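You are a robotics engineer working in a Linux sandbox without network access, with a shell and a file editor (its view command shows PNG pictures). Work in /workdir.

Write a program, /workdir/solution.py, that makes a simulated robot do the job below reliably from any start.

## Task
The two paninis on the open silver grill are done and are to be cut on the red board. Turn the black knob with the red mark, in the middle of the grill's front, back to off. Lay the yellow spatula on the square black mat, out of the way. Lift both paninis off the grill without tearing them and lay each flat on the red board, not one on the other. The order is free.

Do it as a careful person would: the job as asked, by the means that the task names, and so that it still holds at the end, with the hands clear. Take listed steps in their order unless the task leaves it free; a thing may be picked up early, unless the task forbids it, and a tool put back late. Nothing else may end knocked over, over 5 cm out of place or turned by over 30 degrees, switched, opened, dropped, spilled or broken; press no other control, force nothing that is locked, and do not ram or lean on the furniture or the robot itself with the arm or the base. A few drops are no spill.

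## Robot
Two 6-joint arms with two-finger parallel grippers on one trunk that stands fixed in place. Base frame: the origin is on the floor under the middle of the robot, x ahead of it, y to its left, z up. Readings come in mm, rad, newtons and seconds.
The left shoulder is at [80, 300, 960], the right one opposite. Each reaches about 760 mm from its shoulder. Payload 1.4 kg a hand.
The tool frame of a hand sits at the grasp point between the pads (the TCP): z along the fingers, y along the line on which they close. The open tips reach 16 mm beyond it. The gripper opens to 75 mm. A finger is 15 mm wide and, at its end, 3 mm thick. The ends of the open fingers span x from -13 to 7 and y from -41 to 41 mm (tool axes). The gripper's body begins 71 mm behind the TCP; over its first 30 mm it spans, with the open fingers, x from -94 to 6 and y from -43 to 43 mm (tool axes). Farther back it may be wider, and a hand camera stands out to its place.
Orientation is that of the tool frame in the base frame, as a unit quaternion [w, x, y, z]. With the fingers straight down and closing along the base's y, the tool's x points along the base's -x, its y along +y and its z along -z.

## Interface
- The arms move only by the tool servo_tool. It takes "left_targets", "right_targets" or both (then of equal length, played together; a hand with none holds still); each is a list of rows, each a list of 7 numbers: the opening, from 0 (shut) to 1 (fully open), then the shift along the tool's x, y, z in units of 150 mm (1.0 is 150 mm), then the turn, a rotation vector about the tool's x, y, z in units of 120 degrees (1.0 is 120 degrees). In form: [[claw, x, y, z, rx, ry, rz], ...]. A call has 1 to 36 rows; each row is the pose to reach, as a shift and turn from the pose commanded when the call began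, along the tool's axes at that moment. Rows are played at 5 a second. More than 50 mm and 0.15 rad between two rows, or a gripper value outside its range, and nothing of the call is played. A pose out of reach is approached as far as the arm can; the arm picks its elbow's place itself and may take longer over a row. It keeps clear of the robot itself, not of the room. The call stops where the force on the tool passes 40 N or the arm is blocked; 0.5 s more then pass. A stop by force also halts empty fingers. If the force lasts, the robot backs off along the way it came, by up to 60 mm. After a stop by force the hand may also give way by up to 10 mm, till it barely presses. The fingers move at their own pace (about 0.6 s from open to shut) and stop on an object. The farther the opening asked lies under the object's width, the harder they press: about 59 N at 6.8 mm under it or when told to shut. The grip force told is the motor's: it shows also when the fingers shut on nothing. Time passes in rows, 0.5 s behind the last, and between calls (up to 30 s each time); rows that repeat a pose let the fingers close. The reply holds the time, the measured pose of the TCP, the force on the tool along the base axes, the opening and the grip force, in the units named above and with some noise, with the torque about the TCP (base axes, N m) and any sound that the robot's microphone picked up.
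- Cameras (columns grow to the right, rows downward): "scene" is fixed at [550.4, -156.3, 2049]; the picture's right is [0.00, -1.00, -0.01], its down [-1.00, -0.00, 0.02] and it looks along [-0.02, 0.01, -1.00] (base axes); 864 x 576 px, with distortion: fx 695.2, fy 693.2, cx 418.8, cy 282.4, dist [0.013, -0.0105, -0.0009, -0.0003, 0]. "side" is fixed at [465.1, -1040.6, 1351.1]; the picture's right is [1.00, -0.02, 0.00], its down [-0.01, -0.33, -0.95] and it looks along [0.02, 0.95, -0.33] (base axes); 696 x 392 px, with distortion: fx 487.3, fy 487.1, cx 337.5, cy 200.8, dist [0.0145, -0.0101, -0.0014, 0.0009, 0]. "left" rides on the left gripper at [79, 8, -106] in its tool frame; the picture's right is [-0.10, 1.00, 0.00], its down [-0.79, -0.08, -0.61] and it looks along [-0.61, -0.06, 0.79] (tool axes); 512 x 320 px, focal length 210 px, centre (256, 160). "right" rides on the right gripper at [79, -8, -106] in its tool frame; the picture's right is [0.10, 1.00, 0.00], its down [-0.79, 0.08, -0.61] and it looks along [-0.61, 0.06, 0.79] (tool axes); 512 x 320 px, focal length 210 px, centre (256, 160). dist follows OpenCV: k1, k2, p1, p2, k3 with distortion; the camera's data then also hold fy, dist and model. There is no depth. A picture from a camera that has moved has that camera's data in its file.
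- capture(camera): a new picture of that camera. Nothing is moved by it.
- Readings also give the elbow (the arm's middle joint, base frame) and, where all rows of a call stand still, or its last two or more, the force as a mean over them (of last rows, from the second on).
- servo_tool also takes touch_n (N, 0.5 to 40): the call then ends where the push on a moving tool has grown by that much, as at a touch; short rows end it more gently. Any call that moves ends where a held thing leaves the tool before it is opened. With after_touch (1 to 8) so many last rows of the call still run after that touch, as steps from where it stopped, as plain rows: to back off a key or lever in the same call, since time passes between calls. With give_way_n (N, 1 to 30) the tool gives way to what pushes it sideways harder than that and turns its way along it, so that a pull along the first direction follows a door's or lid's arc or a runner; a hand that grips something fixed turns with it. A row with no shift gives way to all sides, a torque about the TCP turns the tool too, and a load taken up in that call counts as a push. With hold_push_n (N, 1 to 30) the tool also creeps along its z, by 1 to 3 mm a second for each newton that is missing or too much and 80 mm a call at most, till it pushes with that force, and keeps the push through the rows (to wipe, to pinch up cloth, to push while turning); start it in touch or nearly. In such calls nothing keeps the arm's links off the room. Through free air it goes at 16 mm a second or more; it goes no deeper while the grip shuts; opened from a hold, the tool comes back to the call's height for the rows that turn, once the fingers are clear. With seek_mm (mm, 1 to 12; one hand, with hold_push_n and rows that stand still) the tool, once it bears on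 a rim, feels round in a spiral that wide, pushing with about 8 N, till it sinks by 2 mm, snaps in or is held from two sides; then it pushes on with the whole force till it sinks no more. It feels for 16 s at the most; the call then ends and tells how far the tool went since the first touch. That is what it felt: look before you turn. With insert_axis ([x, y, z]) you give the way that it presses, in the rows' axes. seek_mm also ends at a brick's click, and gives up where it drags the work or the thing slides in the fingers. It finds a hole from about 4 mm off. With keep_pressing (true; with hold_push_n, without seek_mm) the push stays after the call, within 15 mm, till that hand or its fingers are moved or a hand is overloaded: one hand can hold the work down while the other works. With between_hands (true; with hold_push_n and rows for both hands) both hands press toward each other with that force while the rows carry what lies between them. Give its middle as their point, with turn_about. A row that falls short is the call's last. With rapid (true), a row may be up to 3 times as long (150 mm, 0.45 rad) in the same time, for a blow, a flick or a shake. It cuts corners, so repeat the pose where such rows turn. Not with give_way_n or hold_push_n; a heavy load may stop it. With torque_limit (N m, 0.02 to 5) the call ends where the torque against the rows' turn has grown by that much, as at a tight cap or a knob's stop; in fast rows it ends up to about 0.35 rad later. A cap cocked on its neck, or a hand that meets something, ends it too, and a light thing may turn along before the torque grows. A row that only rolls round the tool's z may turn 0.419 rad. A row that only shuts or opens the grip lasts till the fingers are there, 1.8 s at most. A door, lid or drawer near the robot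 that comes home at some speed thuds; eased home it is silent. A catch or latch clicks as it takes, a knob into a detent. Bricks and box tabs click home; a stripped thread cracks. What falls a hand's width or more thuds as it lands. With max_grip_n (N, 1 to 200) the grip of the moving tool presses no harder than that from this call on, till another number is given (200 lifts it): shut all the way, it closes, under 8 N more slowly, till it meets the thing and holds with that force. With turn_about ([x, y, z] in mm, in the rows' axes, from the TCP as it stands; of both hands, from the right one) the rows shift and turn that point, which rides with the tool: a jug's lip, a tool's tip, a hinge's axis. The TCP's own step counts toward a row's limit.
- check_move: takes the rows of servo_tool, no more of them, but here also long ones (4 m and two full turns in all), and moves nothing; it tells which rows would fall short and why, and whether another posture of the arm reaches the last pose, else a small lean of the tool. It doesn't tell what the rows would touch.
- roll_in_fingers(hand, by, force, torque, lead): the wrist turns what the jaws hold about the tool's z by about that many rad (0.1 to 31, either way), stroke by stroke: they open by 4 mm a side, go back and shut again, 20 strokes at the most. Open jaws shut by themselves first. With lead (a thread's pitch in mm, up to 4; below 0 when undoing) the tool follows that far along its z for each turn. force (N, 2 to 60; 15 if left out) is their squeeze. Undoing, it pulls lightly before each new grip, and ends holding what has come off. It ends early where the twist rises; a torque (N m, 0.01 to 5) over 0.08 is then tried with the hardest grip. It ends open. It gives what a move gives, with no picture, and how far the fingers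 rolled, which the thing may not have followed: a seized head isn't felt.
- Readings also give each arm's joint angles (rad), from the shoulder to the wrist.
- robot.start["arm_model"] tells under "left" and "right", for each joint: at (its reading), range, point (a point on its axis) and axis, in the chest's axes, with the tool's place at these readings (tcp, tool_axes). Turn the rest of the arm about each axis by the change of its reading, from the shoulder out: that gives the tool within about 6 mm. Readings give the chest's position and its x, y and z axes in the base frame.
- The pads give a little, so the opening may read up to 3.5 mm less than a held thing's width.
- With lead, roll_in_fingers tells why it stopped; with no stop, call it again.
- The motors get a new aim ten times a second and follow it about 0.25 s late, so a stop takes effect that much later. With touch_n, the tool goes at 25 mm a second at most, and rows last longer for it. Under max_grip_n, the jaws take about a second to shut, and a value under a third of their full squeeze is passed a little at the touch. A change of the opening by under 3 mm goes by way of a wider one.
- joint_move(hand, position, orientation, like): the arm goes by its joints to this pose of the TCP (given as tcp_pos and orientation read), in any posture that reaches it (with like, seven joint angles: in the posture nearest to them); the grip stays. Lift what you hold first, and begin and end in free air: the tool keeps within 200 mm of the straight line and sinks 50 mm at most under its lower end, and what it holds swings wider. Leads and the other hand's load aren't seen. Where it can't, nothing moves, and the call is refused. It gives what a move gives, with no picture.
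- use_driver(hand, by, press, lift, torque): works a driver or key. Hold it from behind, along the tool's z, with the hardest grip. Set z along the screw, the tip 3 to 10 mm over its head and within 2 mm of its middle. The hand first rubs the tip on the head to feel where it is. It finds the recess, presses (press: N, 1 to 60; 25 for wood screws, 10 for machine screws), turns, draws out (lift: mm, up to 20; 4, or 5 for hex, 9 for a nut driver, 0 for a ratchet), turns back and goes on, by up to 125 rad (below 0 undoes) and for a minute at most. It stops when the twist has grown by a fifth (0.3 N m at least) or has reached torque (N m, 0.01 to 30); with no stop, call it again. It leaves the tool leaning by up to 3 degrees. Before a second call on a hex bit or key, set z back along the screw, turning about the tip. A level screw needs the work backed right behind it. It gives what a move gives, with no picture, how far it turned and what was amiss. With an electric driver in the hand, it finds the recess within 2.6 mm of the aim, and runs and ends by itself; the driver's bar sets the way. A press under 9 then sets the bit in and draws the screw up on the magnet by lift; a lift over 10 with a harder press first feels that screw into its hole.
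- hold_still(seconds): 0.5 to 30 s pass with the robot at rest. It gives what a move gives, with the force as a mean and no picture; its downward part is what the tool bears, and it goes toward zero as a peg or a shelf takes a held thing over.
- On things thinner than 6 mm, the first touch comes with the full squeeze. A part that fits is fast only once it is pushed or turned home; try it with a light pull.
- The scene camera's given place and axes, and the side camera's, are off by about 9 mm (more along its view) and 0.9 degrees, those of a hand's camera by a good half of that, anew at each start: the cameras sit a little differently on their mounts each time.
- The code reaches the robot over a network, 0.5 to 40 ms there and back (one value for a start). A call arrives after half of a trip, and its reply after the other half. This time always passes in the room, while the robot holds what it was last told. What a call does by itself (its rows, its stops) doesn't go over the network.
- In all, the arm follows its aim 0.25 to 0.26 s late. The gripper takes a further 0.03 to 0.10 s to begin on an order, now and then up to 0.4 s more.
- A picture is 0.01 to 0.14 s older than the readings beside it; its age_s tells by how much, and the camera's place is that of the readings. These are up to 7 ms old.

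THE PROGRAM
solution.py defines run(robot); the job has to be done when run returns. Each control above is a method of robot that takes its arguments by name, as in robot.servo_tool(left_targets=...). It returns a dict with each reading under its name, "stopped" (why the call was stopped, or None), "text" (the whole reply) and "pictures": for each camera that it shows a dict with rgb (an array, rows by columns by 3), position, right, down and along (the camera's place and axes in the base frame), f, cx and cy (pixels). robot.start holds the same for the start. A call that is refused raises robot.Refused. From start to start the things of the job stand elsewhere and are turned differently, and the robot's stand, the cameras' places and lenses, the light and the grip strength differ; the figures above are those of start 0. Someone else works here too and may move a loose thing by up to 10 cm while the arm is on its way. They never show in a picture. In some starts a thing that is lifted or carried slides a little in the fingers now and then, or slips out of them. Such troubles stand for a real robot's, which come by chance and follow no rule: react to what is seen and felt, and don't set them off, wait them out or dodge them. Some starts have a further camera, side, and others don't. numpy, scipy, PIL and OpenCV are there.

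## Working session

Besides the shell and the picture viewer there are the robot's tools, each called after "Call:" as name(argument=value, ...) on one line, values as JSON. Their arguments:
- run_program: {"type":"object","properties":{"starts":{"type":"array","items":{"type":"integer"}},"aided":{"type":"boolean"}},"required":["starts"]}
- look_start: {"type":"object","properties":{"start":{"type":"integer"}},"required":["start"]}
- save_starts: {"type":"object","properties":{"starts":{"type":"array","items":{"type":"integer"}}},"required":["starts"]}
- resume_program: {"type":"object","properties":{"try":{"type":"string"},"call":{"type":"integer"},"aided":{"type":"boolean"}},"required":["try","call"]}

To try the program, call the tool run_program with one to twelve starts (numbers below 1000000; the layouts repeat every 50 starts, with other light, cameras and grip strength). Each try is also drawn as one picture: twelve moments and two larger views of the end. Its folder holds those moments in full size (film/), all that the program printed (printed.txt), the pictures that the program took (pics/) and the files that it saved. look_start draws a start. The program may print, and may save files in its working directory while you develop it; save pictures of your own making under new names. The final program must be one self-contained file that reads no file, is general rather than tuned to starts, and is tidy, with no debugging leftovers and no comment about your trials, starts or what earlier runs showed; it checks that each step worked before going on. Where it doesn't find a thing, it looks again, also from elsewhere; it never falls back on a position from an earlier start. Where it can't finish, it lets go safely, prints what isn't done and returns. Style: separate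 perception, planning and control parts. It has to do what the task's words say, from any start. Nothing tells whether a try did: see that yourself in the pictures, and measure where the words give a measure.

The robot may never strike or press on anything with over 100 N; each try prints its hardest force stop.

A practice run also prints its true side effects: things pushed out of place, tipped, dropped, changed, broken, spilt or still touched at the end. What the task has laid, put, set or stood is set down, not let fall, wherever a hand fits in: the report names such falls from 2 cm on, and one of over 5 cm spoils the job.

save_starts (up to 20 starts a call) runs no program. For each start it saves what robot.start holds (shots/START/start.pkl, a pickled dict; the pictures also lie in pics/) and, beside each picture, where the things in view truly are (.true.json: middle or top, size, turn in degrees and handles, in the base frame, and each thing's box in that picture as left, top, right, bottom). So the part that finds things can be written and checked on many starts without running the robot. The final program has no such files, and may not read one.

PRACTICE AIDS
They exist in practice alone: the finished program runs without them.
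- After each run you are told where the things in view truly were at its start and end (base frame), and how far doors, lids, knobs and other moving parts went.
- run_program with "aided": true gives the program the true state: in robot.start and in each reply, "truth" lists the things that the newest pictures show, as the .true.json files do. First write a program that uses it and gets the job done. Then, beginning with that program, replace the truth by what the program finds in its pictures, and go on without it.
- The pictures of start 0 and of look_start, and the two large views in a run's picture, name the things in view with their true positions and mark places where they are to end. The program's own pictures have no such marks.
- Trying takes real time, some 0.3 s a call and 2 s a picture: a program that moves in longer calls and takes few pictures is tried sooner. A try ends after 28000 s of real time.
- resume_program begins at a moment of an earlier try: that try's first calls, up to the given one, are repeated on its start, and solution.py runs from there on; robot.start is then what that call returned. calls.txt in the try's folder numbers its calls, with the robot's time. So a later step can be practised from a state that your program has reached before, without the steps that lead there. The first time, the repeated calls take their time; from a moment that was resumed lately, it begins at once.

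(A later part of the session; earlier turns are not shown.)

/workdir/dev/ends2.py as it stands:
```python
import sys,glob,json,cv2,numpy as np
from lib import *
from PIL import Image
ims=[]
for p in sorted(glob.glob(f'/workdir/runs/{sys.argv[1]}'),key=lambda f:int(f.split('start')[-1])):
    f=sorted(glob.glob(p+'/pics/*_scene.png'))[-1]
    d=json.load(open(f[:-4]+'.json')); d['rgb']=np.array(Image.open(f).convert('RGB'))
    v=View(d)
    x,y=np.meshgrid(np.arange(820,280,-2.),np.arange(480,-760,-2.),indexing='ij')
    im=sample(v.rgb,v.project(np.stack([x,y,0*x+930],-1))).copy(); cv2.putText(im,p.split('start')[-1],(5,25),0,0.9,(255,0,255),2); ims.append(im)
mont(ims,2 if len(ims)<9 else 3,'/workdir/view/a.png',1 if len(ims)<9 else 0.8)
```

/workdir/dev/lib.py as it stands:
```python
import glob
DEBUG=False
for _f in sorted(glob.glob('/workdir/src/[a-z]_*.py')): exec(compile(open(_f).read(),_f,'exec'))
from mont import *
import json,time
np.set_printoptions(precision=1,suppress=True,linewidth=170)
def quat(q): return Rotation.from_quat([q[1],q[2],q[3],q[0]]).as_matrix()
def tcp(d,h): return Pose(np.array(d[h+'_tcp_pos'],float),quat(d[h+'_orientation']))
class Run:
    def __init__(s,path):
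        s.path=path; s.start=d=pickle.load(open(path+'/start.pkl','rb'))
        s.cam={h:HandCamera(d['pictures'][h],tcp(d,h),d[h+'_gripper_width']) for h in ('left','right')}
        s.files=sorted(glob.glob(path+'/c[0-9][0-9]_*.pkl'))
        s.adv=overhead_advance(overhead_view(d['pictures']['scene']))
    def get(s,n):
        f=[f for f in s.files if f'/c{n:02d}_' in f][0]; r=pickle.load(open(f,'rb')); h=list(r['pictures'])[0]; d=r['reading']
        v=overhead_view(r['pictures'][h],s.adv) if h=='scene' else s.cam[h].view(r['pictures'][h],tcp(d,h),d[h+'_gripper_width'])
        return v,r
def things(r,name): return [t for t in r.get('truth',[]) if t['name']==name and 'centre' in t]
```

Call:
run_program(starts=[758,772,777,784,808,814,823,835,858,869,880,889])

```text
start 758: the program ran to its end; ended at 147 s after 88 calls; force stops 0; side effects: none; picture: runs/067_start758/film.png
truly, at the start (base frame, mm): function dial middle [512.0, -518.0, 957.0], turned to 80.5 degrees (shut 0.0, open 80.0); high heat spatula middle [550.0, -181.0, 936.0], turned -90.0 degrees; table mat top [572.0, 245.0, 916.0], turned -75.0 degrees; panini middle [620.0, -457.0, 1024.0]; board top [550.0, -180.0, 921.0], turned 0.0 degrees; panini middle [616.0, -590.0, 1024.0]; table mat middle [572.0, 245.0, 913.0], turned -75.0 degrees; heat dial middle [512.0, -590.0, 956.0], turned to 216.0 degrees (shut 0.0, open 216.0); dinner plate middle [550.0, 600.0, 922.0], turned -90.0 degrees; top right drawer unit drawer middle [542.0, -590.0, 778.0], slid to 0.0 (shut 0.0, open 475.0); panini grill middle [650.0, -520.0, 974.0], turned -90.0 degrees; left cabinet drawer middle [542.0, 555.0, 778.0], slid to 0.0 (shut 0.0, open 475.0); plastic board middle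 [550.0, -180.0, 915.0], turned 0.0 degrees
truly, at the end (base frame, mm): function dial middle [512.0, -518.0, 957.0], turned to -0.0 degrees (shut 0.0, open 80.0); high heat spatula middle [574.0, 239.0, 932.0], turned -38.0 degrees; table mat top [572.0, 245.0, 916.0], turned -75.0 degrees; panini middle [614.0, -165.0, 941.0]; board top [550.0, -180.0, 921.0], turned 0.0 degrees; panini middle [481.0, -209.0, 941.0]; heat dial middle [512.0, -590.0, 956.0], turned to 216.0 degrees (shut 0.0, open 216.0); dinner plate middle [550.0, 600.0, 922.0], turned -90.0 degrees; panini grill middle [650.0, -520.0, 974.0], turned -90.0 degrees; top right drawer unit drawer middle [542.0, -590.0, 778.0], slid to 0.0 (shut 0.0, open 475.0); table mat middle [572.0, 245.0, 913.0], turned -75.0 degrees
truly, parts that move: function dial turns from 0 (shut) to 80 (open) degrees: 80.5 at the start, -0 to 80.5 on the way, -0 at the end; heat dial turns from 0 (shut) to 216 (open) degrees: 216 at the start, 216 to 216 on the way, 216 at the end; top right drawer unit drawer slides from 0 (shut) to 475 (open) mm: 0 at the start, 0 to 0 on the way, 0 at the end; left cabinet drawer slides from 0 (shut) to 475 (open) mm: 0 at the start, 0 to 0 on the way, 0 at the end; second right drawer unit drawer slides from 0 (shut) to 475 (open) mm: 0 at the start, 0 to 0 on the way, 0 at the end; upper grill plate turns from 0 (shut) to 21 (open) degrees: 2.6 at the start, 1.7 to 2.6 on the way, 1.7 at the end; grill lid turns from 0 (shut) to 90 (open) degrees: 90 at the start, 90 to 90 on the way, 90 at the end; middle cabinet drawer slides from 0 (shut) to 475 (open) mm: 0 at the start, 0 to 0 on the way, 0 at the end

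start 772: the program ran to its end; ended at 153 s after 90 calls; force stops 0; side effects: none; picture: runs/067_start772/film.png
truly, at the start (base frame, mm): function dial middle [512.0, -518.0, 957.0], turned to 80.5 degrees (shut 0.0, open 80.0); high heat spatula middle [550.0, -181.0, 936.0], turned -90.0 degrees; table mat top [564.0, 146.0, 916.0], turned 173.0 degrees; panini middle [620.0, -457.0, 1024.0]; board top [550.0, -180.0, 921.0], turned 0.0 degrees; panini middle [616.0, -590.0, 1024.0]; heat dial middle [512.0, -590.0, 956.0], turned to 216.0 degrees (shut 0.0, open 216.0); table mat middle [564.0, 146.0, 913.0], turned 173.0 degrees; dinner plate middle [550.0, 600.0, 922.0], turned -90.0 degrees; top right drawer unit drawer middle [542.0, -590.0, 778.0], slid to 0.0 (shut 0.0, open 475.0); panini grill middle [650.0, -520.0, 974.0], turned -90.0 degrees; left cabinet drawer middle [542.0, 555.0, 778.0], slid to 0.0 (shut 0.0, open 475.0); plastic board middle [550.0, -180.0, 915.0], turned 0.0 degrees
truly, at the end (base frame, mm): function dial middle [512.0, -518.0, 957.0], turned to 0.5 degrees (shut 0.0, open 80.0); high heat spatula middle [575.0, 114.0, 932.0], turned -51.0 degrees; table mat top [564.0, 146.0, 916.0], turned 173.0 degrees; panini middle [614.0, -175.0, 941.0]; board top [550.0, -180.0, 921.0], turned 0.0 degrees; panini middle [474.0, -197.0, 941.0]; heat dial middle [512.0, -590.0, 956.0], turned to 216.0 degrees (shut 0.0, open 216.0); dinner plate middle [550.0, 600.0, 922.0], turned -90.0 degrees; panini grill middle [650.0, -520.0, 974.0], turned -90.0 degrees; left cabinet drawer middle [542.0, 555.0, 778.0], slid to 0.0 (shut 0.0, open 475.0); top right drawer unit drawer middle [542.0, -590.0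, 778.0], slid to 0.0 (shut 0.0, open 475.0); plastic board middle [550.0, -180.0, 915.0], turned 0.0 degrees
truly, parts that move: function dial turns from 0 (shut) to 80 (open) degrees: 80.5 at the start, 0.5 to 80.5 on the way, 0.5 at the end; heat dial turns from 0 (shut) to 216 (open) degrees: 216 at the start, 216 to 216 on the way, 216 at the end; top right drawer unit drawer slides from 0 (shut) to 475 (open) mm: 0 at the start, 0 to 0 on the way, 0 at the end; left cabinet drawer slides from 0 (shut) to 475 (open) mm: 0 at the start, 0 to 0 on the way, 0 at the end; second right drawer unit drawer slides from 0 (shut) to 475 (open) mm: 0 at the start, 0 to 0 on the way, 0 at the end; upper grill plate turns from 0 (shut) to 21 (open) degrees: 2.6 at the start, 2.1 to 2.6 on the way, 2.1 at the end; grill lid turns from 0 (shut) to 90 (open) degrees: 90 at the start, 90 to 90 on the way, 90 at the end; middle cabinet drawer slides from 0 (shut) to 475 (open) mm: 0 at the start, 0 to 0 on the way, 0 at the end

start 777: the program ran to its end; ended at 155 s after 93 calls; force stops 0; side effects: none; picture: runs/067_start777/film.png
truly, at the start (base frame, mm): function dial middle [512.0, -568.0, 957.0], turned to 80.5 degrees (shut 0.0, open 80.0); high heat spatula middle [550.0, -231.0, 936.0], turned -90.0 degrees; table mat top [527.0, 217.0, 916.0], turned 89.0 degrees; panini middle [620.0, -507.0, 1024.0]; board top [550.0, -230.0, 921.0], turned 0.0 degrees; panini middle [616.0, -640.0, 1024.0]; table mat middle [527.0, 217.0, 913.0], turned 89.0 degrees; heat dial middle [512.0, -640.0, 956.0], turned to 216.0 degrees (shut 0.0, open 216.0); dinner plate middle [550.0, 550.0, 922.0], turned -90.0 degrees; left cabinet drawer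 middle [542.0, 505.0, 778.0], slid to 0.0 (shut 0.0, open 475.0); plastic board middle [550.0, -230.0, 915.0], turned 0.0 degrees; panini grill middle [650.0, -570.0, 974.0], turned -90.0 degrees; top right drawer unit drawer middle [542.0, -640.0, 778.0], slid to 0.0 (shut 0.0, open 475.0)
truly, at the end (base frame, mm): function dial middle [512.0, -568.0, 957.0], turned to -0.5 degrees (shut 0.0, open 80.0); high heat spatula middle [518.0, 210.0, 932.0], turned -49.0 degrees; table mat top [527.0, 217.0, 916.0], turned 89.0 degrees; panini middle [602.0, -218.0, 941.0]; board top [550.0, -230.0, 921.0], turned 0.0 degrees; panini middle [462.0, -272.0, 941.0]; heat dial middle [512.0, -640.0, 956.0], turned to 216.0 degrees (shut 0.0, open 216.0); dinner plate middle [550.0, 550.0, 922.0], turned -90.0 degrees; panini grill middle [650.0, -570.0, 974.0], turned -90.0 degrees; table mat middle [527.0, 217.0, 913.0], turned 89.0 degrees; plastic board middle [550.0, -230.0, 915.0], turned 0.0 degrees; top right drawer unit drawer middle [542.0, -640.0, 778.0], slid to 0.0 (shut 0.0, open 475.0)
truly, parts that move: function dial turns from 0 (shut) to 80 (open) degrees: 80.5 at the start, -2.1 to 80.5 on the way, -0.5 at the end; heat dial turns from 0 (shut) to 216 (open) degrees: 216 at the start, 216 to 216 on the way, 216 at the end; left cabinet drawer slides from 0 (shut) to 475 (open) mm: 0 at the start, 0 to 0 on the way, 0 at the end; top right drawer unit drawer slides from 0 (shut) to 475 (open) mm: 0 at the start, 0 to 0 on the way, 0 at the end; second right drawer unit drawer slides from 0 (shut) to 475 (open) mm: 0 at the start, 0 to 0 on the way, 0 at the end; upper grill plate turns from 0 (shut) to 21 (open) degrees: 2.6 at the start, 2.1 to 2.6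 on the way, 2.1 at the end; grill lid turns from 0 (shut) to 90 (open) degrees: 90 at the start, 90 to 90 on the way, 90 at the end; middle cabinet drawer slides from 0 (shut) to 475 (open) mm: 0 at the start, 0 to 0 on the way, 0 at the end

start 784: the program ran to its end; ended at 159 s after 93 calls; force stops 0; side effects: none; picture: runs/067_start784/film.png
truly, at the start (base frame, mm): function dial middle [512.0, -518.0, 957.0], turned to 80.5 degrees (shut 0.0, open 80.0); high heat spatula middle [550.0, -181.0, 936.0], turned -90.0 degrees; table mat top [569.0, 152.0, 916.0], turned 174.0 degrees; panini middle [620.0, -457.0, 1024.0]; board top [550.0, -180.0, 921.0], turned 0.0 degrees; panini middle [616.0, -590.0, 1024.0]; heat dial middle [512.0, -590.0, 956.0], turned to 216.0 degrees (shut 0.0, open 216.0); table mat middle [569.0, 152.0, 913.0], turned 174.0 degrees; dinner plate middle [550.0, 600.0, 922.0], turned -90.0 degrees; top right drawer unit drawer middle [542.0, -590.0, 778.0], slid to 0.0 (shut 0.0, open 475.0); panini grill middle [650.0, -520.0, 974.0], turned -90.0 degrees; left cabinet drawer middle [542.0, 555.0, 778.0], slid to 0.0 (shut 0.0, open 475.0); plastic board middle [550.0, -180.0, 915.0], turned 0.0 degrees
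truly, at the end (base frame, mm): function dial middle [512.0, -518.0, 957.0], turned to 0.6 degrees (shut 0.0, open 80.0); high heat spatula middle [561.0, 151.0, 932.0], turned -53.0 degrees; table mat top [569.0, 152.0, 916.0], turned 174.0 degrees; panini middle [604.0, -149.0, 941.0]; board top [550.0, -180.0, 921.0], turned 0.0 degrees; panini middle [476.0, -194.0, 941.0]; heat dial middle [512.0, -590.0, 956.0], turned to 216.0 degrees (shut 0.0, open 216.0); panini grill middle [650.0, -520.0, 974.0], turned -90.0 degrees; top right drawer unit drawer middle [542.0, -590.0, 778.0], slid to 0.0 (shut 0.0, open 475.0)
truly, parts that move: function dial turns from 0 (shut) to 80 (open) degrees: 80.5 at the start, 0.6 to 80.5 on the way, 0.6 at the end; heat dial turns from 0 (shut) to 216 (open) degrees: 216 at the start, 216 to 216 on the way, 216 at the end; top right drawer unit drawer slides from 0 (shut) to 475 (open) mm: 0 at the start, 0 to 0 on the way, 0 at the end; left cabinet drawer slides from 0 (shut) to 475 (open) mm: 0 at the start, 0 to 0 on the way, 0 at the end; second right drawer unit drawer slides from 0 (shut) to 475 (open) mm: 0 at the start, 0 to 0 on the way, 0 at the end; upper grill plate turns from 0 (shut) to 21 (open) degrees: 2.6 at the start, 1.7 to 2.6 on the way, 1.7 at the end; grill lid turns from 0 (shut) to 90 (open) degrees: 90 at the start, 90 to 90 on the way, 90 at the end; middle cabinet drawer slides from 0 (shut) to 475 (open) mm: 0 at the start, 0 to 0 on the way, 0 at the end

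start 808: the program ran to its end; ended at 142 s after 85 calls; force stops 0; side effects: none; picture: runs/067_start808/film.png
truly, at the start (base frame, mm): function dial middle [512.0, -518.0, 957.0], turned to 80.5 degrees (shut 0.0, open 80.0); high heat spatula middle [550.0, -181.0, 936.0], turned -90.0 degrees; table mat top [572.0, 245.0, 916.0], turned -75.0 degrees; panini middle [620.0, -457.0, 1024.0]; board top [550.0, -180.0, 921.0], turned 0.0 degrees; panini middle [616.0, -590.0, 1024.0]; table mat middle [572.0, 245.0, 913.0], turned -75.0 degrees; heat dial middle [512.0, -590.0, 956.0], turned to 216.0 degrees (shut 0.0, open 216.0); dinner plate middle [550.0, 600.0, 922.0], turned -90.0 degrees; top right drawer unit drawer middle [542.0, -590.0, 778.0], slid to 0.0 (shut 0.0, open 475.0); panini grill middle [650.0, -520.0, 974.0], turned -90.0 degrees; left cabinet drawer middle [542.0, 555.0, 778.0], slid to 0.0 (shut 0.0, open 475.0); plastic board middle [550.0, -180.0, 915.0], turned 0.0 degrees
truly, at the end (base frame, mm): function dial middle [512.0, -518.0, 957.0], turned to -0.2 degrees (shut 0.0, open 80.0); high heat spatula middle [571.0, 236.0, 932.0], turned -31.0 degrees; table mat top [572.0, 244.0, 916.0], turned -75.0 degrees; panini middle [608.0, -167.0, 941.0]; board top [550.0, -180.0, 921.0], turned 0.0 degrees; panini middle [468.0, -202.0, 941.0]; heat dial middle [512.0, -590.0, 956.0], turned to 216.0 degrees (shut 0.0, open 216.0); dinner plate middle [550.0, 600.0, 922.0], turned -90.0 degrees; panini grill middle [650.0, -520.0, 974.0], turned -90.0 degrees; top right drawer unit drawer middle [542.0, -590.0, 778.0], slid to 0.0 (shut 0.0, open 475.0); table mat middle [572.0, 244.0, 913.0],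 turned -75.0 degrees
truly, parts that move: function dial turns from 0 (shut) to 80 (open) degrees: 80.5 at the start, -0.2 to 80.5 on the way, -0.2 at the end; heat dial turns from 0 (shut) to 216 (open) degrees: 216 at the start, 216 to 216 on the way, 216 at the end; top right drawer unit drawer slides from 0 (shut) to 475 (open) mm: 0 at the start, 0 to 0 on the way, 0 at the end; left cabinet drawer slides from 0 (shut) to 475 (open) mm: 0 at the start, 0 to 0 on the way, 0 at the end; second right drawer unit drawer slides from 0 (shut) to 475 (open) mm: 0 at the start, 0 to 0 on the way, 0 at the end; upper grill plate turns from 0 (shut) to 21 (open) degrees: 2.6 at the start, 2.1 to 2.6 on the way, 2.1 at the end; grill lid turns from 0 (shut) to 90 (open) degrees: 90 at the start, 90 to 90 on the way, 90 at the end; middle cabinet drawer slides from 0 (shut) to 475 (open) mm: 0 at the start, 0 to 0 on the way, 0 at the end

start 814: the program ran to its end; ended at 178 s after 102 calls; force stops 0; side effects: none; picture: runs/067_start814/film.png
truly, at the start (base frame, mm): function dial middle [512.0, -518.0, 957.0], turned to 80.5 degrees (shut 0.0, open 80.0); high heat spatula middle [550.0, -181.0, 936.0], turned -90.0 degrees; table mat top [551.0, 240.0, 916.0], turned -62.0 degrees; panini middle [620.0, -457.0, 1024.0]; board top [550.0, -180.0, 921.0], turned 0.0 degrees; panini middle [616.0, -590.0, 1024.0]; table mat middle [551.0, 240.0, 913.0], turned -62.0 degrees; heat dial middle [512.0, -590.0, 956.0], turned to 216.0 degrees (shut 0.0, open 216.0); dinner plate middle [550.0, 600.0, 922.0], turned -90.0 degrees; top right drawer unit drawer middle [542.0, -590.0, 778.0], slid to 0.0 (shut 0.0, open 475.0); panini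 grill middle [650.0, -520.0, 974.0], turned -90.0 degrees; left cabinet drawer middle [542.0, 555.0, 778.0], slid to 0.0 (shut 0.0, open 475.0); plastic board middle [550.0, -180.0, 915.0], turned 0.0 degrees
truly, at the end (base frame, mm): function dial middle [512.0, -518.0, 957.0], turned to -0.7 degrees (shut 0.0, open 80.0); high heat spatula middle [548.0, 234.0, 932.0], turned -20.0 degrees; table mat top [551.0, 239.0, 916.0], turned -62.0 degrees; panini middle [604.0, -162.0, 941.0]; board top [550.0, -180.0, 921.0], turned 0.0 degrees; panini middle [466.0, -194.0, 941.0]; heat dial middle [512.0, -590.0, 956.0], turned to 216.0 degrees (shut 0.0, open 216.0); dinner plate middle [550.0, 600.0, 922.0], turned -90.0 degrees; panini grill middle [650.0, -520.0, 974.0], turned -90.0 degrees; top right drawer unit drawer middle [542.0, -590.0, 778.0], slid to 0.0 (shut 0.0, open 475.0); table mat middle [551.0, 239.0, 913.0], turned -62.0 degrees; drip drawer middle [660.0, -632.0, 929.0], slid to 0.0 (shut 0.0, open 95.0); plastic board middle [550.0, -180.0, 915.0], turned 0.0 degrees
truly, parts that move: function dial turns from 0 (shut) to 80 (open) degrees: 80.5 at the start, -0.8 to 80.5 on the way, -0.7 at the end; heat dial turns from 0 (shut) to 216 (open) degrees: 216 at the start, 216 to 216 on the way, 216 at the end; top right drawer unit drawer slides from 0 (shut) to 475 (open) mm: 0 at the start, 0 to 0 on the way, 0 at the end; left cabinet drawer slides from 0 (shut) to 475 (open) mm: 0 at the start, 0 to 0 on the way, 0 at the end; drip drawer slides from 0 (shut) to 95 (open) mm: 0 at the start, 0 to 0 on the way, 0 at the end; second right drawer unit drawer slides from 0 (shut) to 475 (open) mm: 0 at the start, 0 to 0 on the way, 0 at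 the end; upper grill plate turns from 0 (shut) to 21 (open) degrees: 2.6 at the start, 2 to 2.6 on the way, 2 at the end; grill lid turns from 0 (shut) to 90 (open) degrees: 90 at the start, 90 to 90 on the way, 90 at the end

start 823: the program ran to its end; ended at 150 s after 90 calls; force stops 0; side effects: none; picture: runs/067_start823/film.png
truly, at the start (base frame, mm): function dial middle [512.0, -518.0, 957.0], turned to 80.5 degrees (shut 0.0, open 80.0); high heat spatula middle [550.0, -181.0, 936.0], turned -90.0 degrees; table mat top [574.0, 172.0, 916.0], turned -65.0 degrees; panini middle [620.0, -457.0, 1024.0]; board top [550.0, -180.0, 921.0], turned 0.0 degrees; panini middle [616.0, -590.0, 1024.0]; heat dial middle [512.0, -590.0, 956.0], turned to 216.0 degrees (shut 0.0, open 216.0); table mat middle [574.0, 172.0, 913.0], turned -65.0 degrees; dinner plate middle [550.0, 600.0, 922.0], turned -90.0 degrees; top right drawer unit drawer middle [542.0, -590.0, 778.0], slid to 0.0 (shut 0.0, open 475.0); panini grill middle [650.0, -520.0, 974.0], turned -90.0 degrees; left cabinet drawer middle [542.0, 555.0, 778.0], slid to 0.0 (shut 0.0, open 475.0); plastic board middle [550.0, -180.0, 915.0], turned 0.0 degrees
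truly, at the end (base frame, mm): function dial middle [512.0, -518.0, 957.0], turned to -0.4 degrees (shut 0.0, open 80.0); high heat spatula middle [570.0, 157.0, 932.0], turned -109.0 degrees; table mat top [574.0, 172.0, 916.0], turned -65.0 degrees; panini middle [603.0, -179.0, 941.0]; board top [550.0, -180.0, 921.0], turned 0.0 degrees; panini middle [465.0, -220.0, 941.0]; heat dial middle [512.0, -590.0, 956.0], turned to 216.0 degrees (shut 0.0, open 216.0); dinner plate middle [550.0, 600.0, 922.0], turned -90.0 degrees; panini grill middle [650.0, -520.0, 974.0], turned -90.0 degrees; top right drawer unit drawer middle [542.0, -590.0, 778.0], slid to 0.0 (shut 0.0, open 475.0); plastic board middle [550.0, -180.0, 915.0], turned 0.0 degrees
truly, parts that move: function dial turns from 0 (shut) to 80 (open) degrees: 80.5 at the start, -0.5 to 80.5 on the way, -0.4 at the end; heat dial turns from 0 (shut) to 216 (open) degrees: 216 at the start, 216 to 216 on the way, 216 at the end; top right drawer unit drawer slides from 0 (shut) to 475 (open) mm: 0 at the start, 0 to 0 on the way, 0 at the end; left cabinet drawer slides from 0 (shut) to 475 (open) mm: 0 at the start, 0 to 0 on the way, 0 at the end; second right drawer unit drawer slides from 0 (shut) to 475 (open) mm: 0 at the start, 0 to 0 on the way, 0 at the end; upper grill plate turns from 0 (shut) to 21 (open) degrees: 2.6 at the start, 2.1 to 2.6 on the way, 2.1 at the end; grill lid turns from 0 (shut) to 90 (open) degrees: 90 at the start, 90 to 90 on the way, 90 at the end; middle cabinet drawer slides from 0 (shut) to 475 (open) mm: 0 at the start, 0 to 0 on the way, 0 at the end

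start 835: the program ran to its end; ended at 154 s after 89 calls; force stops 0; side effects: none; picture: runs/067_start835/film.png
truly, at the start (base frame, mm): function dial middle [512.0, -518.0, 957.0], turned to 80.5 degrees (shut 0.0, open 80.0); high heat spatula middle [550.0, -181.0, 936.0], turned -90.0 degrees; table mat top [507.0, 223.0, 916.0], turned -49.0 degrees; panini middle [620.0, -457.0, 1024.0]; board top [550.0, -180.0, 921.0], turned 0.0 degrees; panini middle [616.0, -590.0, 1024.0]; table mat middle [507.0, 223.0, 913.0], turned -49.0 degrees; heat dial middle [512.0, -590.0, 956.0], turned to 216.0 degrees (shut 0.0, open 216.0); dinner plate middle [550.0, 600.0, 922.0], turned -90.0 degrees; top right drawer unit drawer middle [542.0, -590.0, 778.0], slid to 0.0 (shut 0.0, open 475.0); panini grill middle [650.0, -520.0, 974.0], turned -90.0 degrees; left cabinet drawer middle [542.0, 555.0, 778.0], slid to 0.0 (shut 0.0, open 475.0); plastic board middle [550.0, -180.0, 915.0], turned 0.0 degrees
truly, at the end (base frame, mm): function dial middle [512.0, -518.0, 957.0], turned to 0.3 degrees (shut 0.0, open 80.0); high heat spatula middle [500.0, 206.0, 932.0], turned -94.0 degrees; table mat top [507.0, 223.0, 916.0], turned -49.0 degrees; panini middle [607.0, -169.0, 941.0]; board top [550.0, -180.0, 921.0], turned 0.0 degrees; panini middle [463.0, -199.0, 941.0]; heat dial middle [512.0, -590.0, 956.0], turned to 216.0 degrees (shut 0.0, open 216.0); dinner plate middle [550.0, 600.0, 922.0], turned -90.0 degrees; panini grill middle [650.0, -520.0, 974.0], turned -90.0 degrees; top right drawer unit drawer middle [542.0, -590.0, 778.0], slid to 0.0 (shut 0.0, open 475.0); table mat middle [507.0, 223.0, 913.0],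 turned -49.0 degrees; plastic board middle [550.0, -180.0, 915.0], turned 0.0 degrees
truly, parts that move: function dial turns from 0 (shut) to 80 (open) degrees: 80.5 at the start, 0.2 to 80.5 on the way, 0.3 at the end; heat dial turns from 0 (shut) to 216 (open) degrees: 216 at the start, 216 to 216 on the way, 216 at the end; top right drawer unit drawer slides from 0 (shut) to 475 (open) mm: 0 at the start, 0 to 0 on the way, 0 at the end; left cabinet drawer slides from 0 (shut) to 475 (open) mm: 0 at the start, 0 to 0 on the way, 0 at the end; second right drawer unit drawer slides from 0 (shut) to 475 (open) mm: 0 at the start, 0 to 0 on the way, 0 at the end; upper grill plate turns from 0 (shut) to 21 (open) degrees: 2.6 at the start, 2 to 2.6 on the way, 2 at the end; grill lid turns from 0 (shut) to 90 (open) degrees: 90 at the start, 90 to 90 on the way, 90 at the end; middle cabinet drawer slides from 0 (shut) to 475 (open) mm: 0 at the start, 0 to 0 on the way, 0 at the end

start 858: the program ran to its end; ended at 152 s after 89 calls; force stops 0; side effects: none; picture: runs/067_start858/film.png
truly, at the start (base frame, mm): function dial middle [512.0, -518.0, 957.0], turned to 80.5 degrees (shut 0.0, open 80.0); high heat spatula middle [550.0, -181.0, 936.0], turned -90.0 degrees; table mat top [572.0, 245.0, 916.0], turned -75.0 degrees; panini middle [620.0, -457.0, 1024.0]; board top [550.0, -180.0, 921.0], turned 0.0 degrees; panini middle [616.0, -590.0, 1024.0]; table mat middle [572.0, 245.0, 913.0], turned -75.0 degrees; heat dial middle [512.0, -590.0, 956.0], turned to 216.0 degrees (shut 0.0, open 216.0); dinner plate middle [550.0, 600.0, 922.0], turned -90.0 degrees; top right drawer unit drawer middle [542.0,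 -590.0, 778.0], slid to 0.0 (shut 0.0, open 475.0); panini grill middle [650.0, -520.0, 974.0], turned -90.0 degrees; left cabinet drawer middle [542.0, 555.0, 778.0], slid to 0.0 (shut 0.0, open 475.0); plastic board middle [550.0, -180.0, 915.0], turned 0.0 degrees
truly, at the end (base frame, mm): function dial middle [512.0, -518.0, 957.0], turned to 0.7 degrees (shut 0.0, open 80.0); high heat spatula middle [575.0, 237.0, 932.0], turned -39.0 degrees; table mat top [573.0, 245.0, 916.0], turned -75.0 degrees; panini middle [612.0, -159.0, 941.0]; board top [550.0, -180.0, 921.0], turned 0.0 degrees; panini middle [479.0, -201.0, 941.0]; heat dial middle [512.0, -590.0, 956.0], turned to 216.0 degrees (shut 0.0, open 216.0); dinner plate middle [550.0, 600.0, 922.0], turned -90.0 degrees; left cabinet drawer middle [542.0, 555.0, 778.0], slid to 0.0 (shut 0.0, open 475.0); panini grill middle [650.0, -520.0, 974.0], turned -90.0 degrees; top right drawer unit drawer middle [542.0, -590.0, 778.0], slid to 0.0 (shut 0.0, open 475.0); table mat middle [573.0, 245.0, 913.0], turned -75.0 degrees
truly, parts that move: function dial turns from 0 (shut) to 80 (open) degrees: 80.5 at the start, 0.7 to 80.5 on the way, 0.7 at the end; heat dial turns from 0 (shut) to 216 (open) degrees: 216 at the start, 216 to 216 on the way, 216 at the end; top right drawer unit drawer slides from 0 (shut) to 475 (open) mm: 0 at the start, 0 to 0 on the way, 0 at the end; left cabinet drawer slides from 0 (shut) to 475 (open) mm: 0 at the start, 0 to 0 on the way, 0 at the end; second right drawer unit drawer slides from 0 (shut) to 475 (open) mm: 0 at the start, 0 to 0 on the way, 0 at the end; upper grill plate turns from 0 (shut) to 21 (open) degrees: 2.6 at the start, 2.1 to 2.6 on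 the way, 2.1 at the end; grill lid turns from 0 (shut) to 90 (open) degrees: 90 at the start, 90 to 90 on the way, 90 at the end; middle cabinet drawer slides from 0 (shut) to 475 (open) mm: 0 at the start, 0 to 0 on the way, 0 at the end

start 869: the program ran to its end; ended at 175 s after 107 calls; force stops 0; side effects: none; picture: runs/067_start869/film.png
truly, at the start (base frame, mm): function dial middle [512.0, -518.0, 957.0], turned to 80.5 degrees (shut 0.0, open 80.0); high heat spatula middle [550.0, -181.0, 936.0], turned -90.0 degrees; table mat top [539.0, 194.0, 916.0], turned 3.0 degrees; panini middle [620.0, -457.0, 1024.0]; board top [550.0, -180.0, 921.0], turned 0.0 degrees; panini middle [616.0, -590.0, 1024.0]; table mat middle [539.0, 194.0, 913.0], turned 3.0 degrees; heat dial middle [512.0, -590.0, 956.0], turned to 216.0 degrees (shut 0.0, open 216.0); dinner plate middle [550.0, 600.0, 922.0], turned -90.0 degrees; panini grill middle [650.0, -520.0, 974.0], turned -90.0 degrees; top right drawer unit drawer middle [542.0, -590.0, 778.0], slid to 0.0 (shut 0.0, open 475.0); plastic board middle [550.0, -180.0, 915.0], turned 0.0 degrees; left cabinet drawer middle [542.0, 555.0, 778.0], slid to 0.0 (shut 0.0, open 475.0)
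truly, at the end (base frame, mm): function dial middle [512.0, -518.0, 957.0], turned to -0.4 degrees (shut 0.0, open 80.0); high heat spatula middle [530.0, 182.0, 932.0], turned -41.0 degrees; table mat top [539.0, 193.0, 916.0], turned 3.0 degrees; panini middle [604.0, -176.0, 941.0]; board top [550.0, -180.0, 921.0], turned 0.0 degrees; panini middle [468.0, -228.0, 941.0]; heat dial middle [512.0, -590.0, 956.0], turned to 216.0 degrees (shut 0.0, open 216.0); dinner plate middle [550.0, 600.0, 922.0], turned -90.0 degrees; panini grill middle [650.0, -520.0, 974.0], turned -90.0 degrees; left cabinet drawer middle [542.0, 555.0, 778.0], slid to 0.0 (shut 0.0, open 475.0); top right drawer unit drawer middle [542.0, -590.0, 778.0], slid to 0.0 (shut 0.0, open 475.0); drip drawer middle [660.0, -632.0, 929.0], slid to 0.0 (shut 0.0, open 95.0); table mat middle [539.0, 193.0, 913.0], turned 3.0 degrees; plastic board middle [550.0, -180.0, 915.0], turned 0.0 degrees
truly, parts that move: function dial turns from 0 (shut) to 80 (open) degrees: 80.5 at the start, -2.2 to 80.5 on the way, -0.4 at the end; heat dial turns from 0 (shut) to 216 (open) degrees: 216 at the start, 216 to 216 on the way, 216 at the end; top right drawer unit drawer slides from 0 (shut) to 475 (open) mm: 0 at the start, 0 to 0 on the way, 0 at the end; left cabinet drawer slides from 0 (shut) to 475 (open) mm: 0 at the start, 0 to 0 on the way, 0 at the end; drip drawer slides from 0 (shut) to 95 (open) mm: 0 at the start, 0 to 0 on the way, 0 at the end; second right drawer unit drawer slides from 0 (shut) to 475 (open) mm: 0 at the start, 0 to 0 on the way, 0 at the end; upper grill plate turns from 0 (shut) to 21 (open) degrees: 2.6 at the start, 2.1 to 2.6 on the way, 2.1 at the end; grill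 lid turns from 0 (shut) to 90 (open) degrees: 90 at the start, 90 to 90 on the way, 90 at the end
spatula: stopped in row 11 (right hand): the held thing left the tool; the commanded pose is now the measured one

start 880: the program ran to its end; ended at 129 s after 77 calls; force stops 0; side effects: none; picture: runs/067_start880/film.png
truly, at the start (base frame, mm): function dial middle [512.0, -518.0, 957.0], turned to 80.5 degrees (shut 0.0, open 80.0); high heat spatula middle [550.0, -181.0, 936.0], turned -90.0 degrees; table mat top [467.0, 170.0, 916.0], turned 75.0 degrees; panini middle [620.0, -457.0, 1024.0]; board top [550.0, -180.0, 921.0], turned 0.0 degrees; panini middle [616.0, -590.0, 1024.0]; table mat middle [467.0, 170.0, 913.0], turned 75.0 degrees; heat dial middle [512.0, -590.0, 956.0], turned to 216.0 degrees (shut 0.0, open 216.0); dinner plate middle [550.0, 600.0, 922.0], turned -90.0 degrees; top right drawer unit drawer middle [542.0, -590.0, 778.0], slid to 0.0 (shut 0.0, open 475.0); panini grill middle [650.0, -520.0, 974.0], turned -90.0 degrees; left cabinet drawer middle [542.0, 555.0, 778.0], slid to 0.0 (shut 0.0, open 475.0); plastic board middle [550.0, -180.0, 915.0], turned 0.0 degrees
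truly, at the end (base frame, mm): function dial middle [512.0, -518.0, 957.0], turned to 1.1 degrees (shut 0.0, open 80.0); high heat spatula middle [460.0, 157.0, 932.0], turned -49.0 degrees; table mat top [467.0, 170.0, 916.0], turned 75.0 degrees; panini middle [599.0, -161.0, 941.0]; board top [550.0, -180.0, 921.0], turned 0.0 degrees; panini middle [463.0, -210.0, 941.0]; heat dial middle [512.0, -590.0, 956.0], turned to 216.0 degrees (shut 0.0, open 216.0); dinner plate middle [550.0, 600.0, 922.0], turned -90.0 degrees; panini grill middle [650.0, -520.0, 974.0], turned -90.0 degrees; left cabinet drawer middle [542.0, 555.0, 778.0], slid to 0.0 (shut 0.0, open 475.0); top right drawer unit drawer middle [542.0, -590.0, 778.0], slid to 0.0 (shut 0.0, open 475.0); table mat middle [467.0, 170.0, 913.0], turned 75.0 degrees; plastic board middle [550.0, -180.0, 915.0], turned 0.0 degrees
truly, parts that move: function dial turns from 0 (shut) to 80 (open) degrees: 80.5 at the start, 1.1 to 80.5 on the way, 1.1 at the end; heat dial turns from 0 (shut) to 216 (open) degrees: 216 at the start, 216 to 216 on the way, 216 at the end; top right drawer unit drawer slides from 0 (shut) to 475 (open) mm: 0 at the start, 0 to 0 on the way, 0 at the end; left cabinet drawer slides from 0 (shut) to 475 (open) mm: 0 at the start, 0 to 0 on the way, 0 at the end; second right drawer unit drawer slides from 0 (shut) to 475 (open) mm: 0 at the start, 0 to 0 on the way, 0 at the end; upper grill plate turns from 0 (shut) to 21 (open) degrees: 2.6 at the start, 2.1 to 2.6 on the way, 2.1 at the end; grill lid turns from 0 (shut) to 90 (open) degrees: 90 at the start, 90 to 90 on the way, 90 at the end; middle cabinet drawer slides from 0 (shut) to 475 (open) mm: 0 at the start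, 0 to 0 on the way, 0 at the end

start 889: the program ran to its end; ended at 148 s after 87 calls; force stops 0; side effects: none; picture: runs/067_start889/film.png
truly, at the start (base frame, mm): function dial middle [512.0, -518.0, 957.0], turned to 80.5 degrees (shut 0.0, open 80.0); high heat spatula middle [550.0, -181.0, 936.0], turned -90.0 degrees; table mat top [515.0, 207.0, 916.0], turned 16.0 degrees; panini middle [620.0, -457.0, 1024.0]; board top [550.0, -180.0, 921.0], turned 0.0 degrees; panini middle [616.0, -590.0, 1024.0]; table mat middle [515.0, 207.0, 913.0], turned 16.0 degrees; heat dial middle [512.0, -590.0, 956.0], turned to 216.0 degrees (shut 0.0, open 216.0); dinner plate middle [550.0, 600.0, 922.0], turned -90.0 degrees; panini grill middle [650.0, -520.0, 974.0], turned -90.0 degrees; top right drawer unit drawer middle [542.0, -590.0, 778.0], slid to 0.0 (shut 0.0, open 475.0); plastic board middle [550.0, -180.0, 915.0], turned 0.0 degrees; left cabinet drawer middle [542.0, 555.0, 778.0], slid to 0.0 (shut 0.0, open 475.0)
truly, at the end (base frame, mm): function dial middle [512.0, -518.0, 957.0], turned to -0.3 degrees (shut 0.0, open 80.0); high heat spatula middle [520.0, 184.0, 932.0], turned -31.0 degrees; table mat top [514.0, 202.0, 916.0], turned 16.0 degrees; panini middle [606.0, -181.0, 941.0]; board top [550.0, -180.0, 921.0], turned 0.0 degrees; panini middle [474.0, -228.0, 941.0]; heat dial middle [512.0, -590.0, 956.0], turned to 216.0 degrees (shut 0.0, open 216.0); dinner plate middle [550.0, 600.0, 922.0], turned -90.0 degrees; panini grill middle [650.0, -520.0, 974.0], turned -90.0 degrees; left cabinet drawer middle [542.0, 555.0, 778.0], slid to 0.0 (shut 0.0, open 475.0); top right drawer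 unit drawer middle [542.0, -590.0, 778.0], slid to 0.0 (shut 0.0, open 475.0); table mat middle [514.0, 202.0, 913.0], turned 16.0 degrees; plastic board middle [550.0, -180.0, 915.0], turned 0.0 degrees
truly, parts that move: function dial turns from 0 (shut) to 80 (open) degrees: 80.5 at the start, -0.3 to 80.5 on the way, -0.3 at the end; heat dial turns from 0 (shut) to 216 (open) degrees: 216 at the start, 216 to 216 on the way, 216 at the end; top right drawer unit drawer slides from 0 (shut) to 475 (open) mm: 0 at the start, 0 to 0 on the way, 0 at the end; left cabinet drawer slides from 0 (shut) to 475 (open) mm: 0 at the start, 0 to 0 on the way, 0 at the end; second right drawer unit drawer slides from 0 (shut) to 475 (open) mm: 0 at the start, 0 to 0 on the way, 0 at the end; upper grill plate turns from 0 (shut) to 21 (open) degrees: 2.6 at the start, 2.1 to 2.6 on the way, 2.1 at the end; grill lid turns from 0 (shut) to 90 (open) degrees: 90 at the start, 90 to 90 on the way, 90 at the end; middle cabinet drawer slides from 0 (shut) to 475 (open) mm: 0 at the start, 0 to 0 on the way, 0 at the end
```

```bash
cd /workdir; cmp solution.py /tmp/final_066.py && echo same; grep -c DEBUG solution.py; grep -n "open(\|pickle\|truth" solution.py | grep -v "arm.open\|def open"; grep -H . runs/067_*/printed.txt | cut -c1-160; cd dev; python3 ends2.py '067_*'
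```

```text
same
0
runs/067_start869/printed.txt:spatula: stopped in row 11 (right hand): the held thing left the tool; the commanded pose is now the measured one
```

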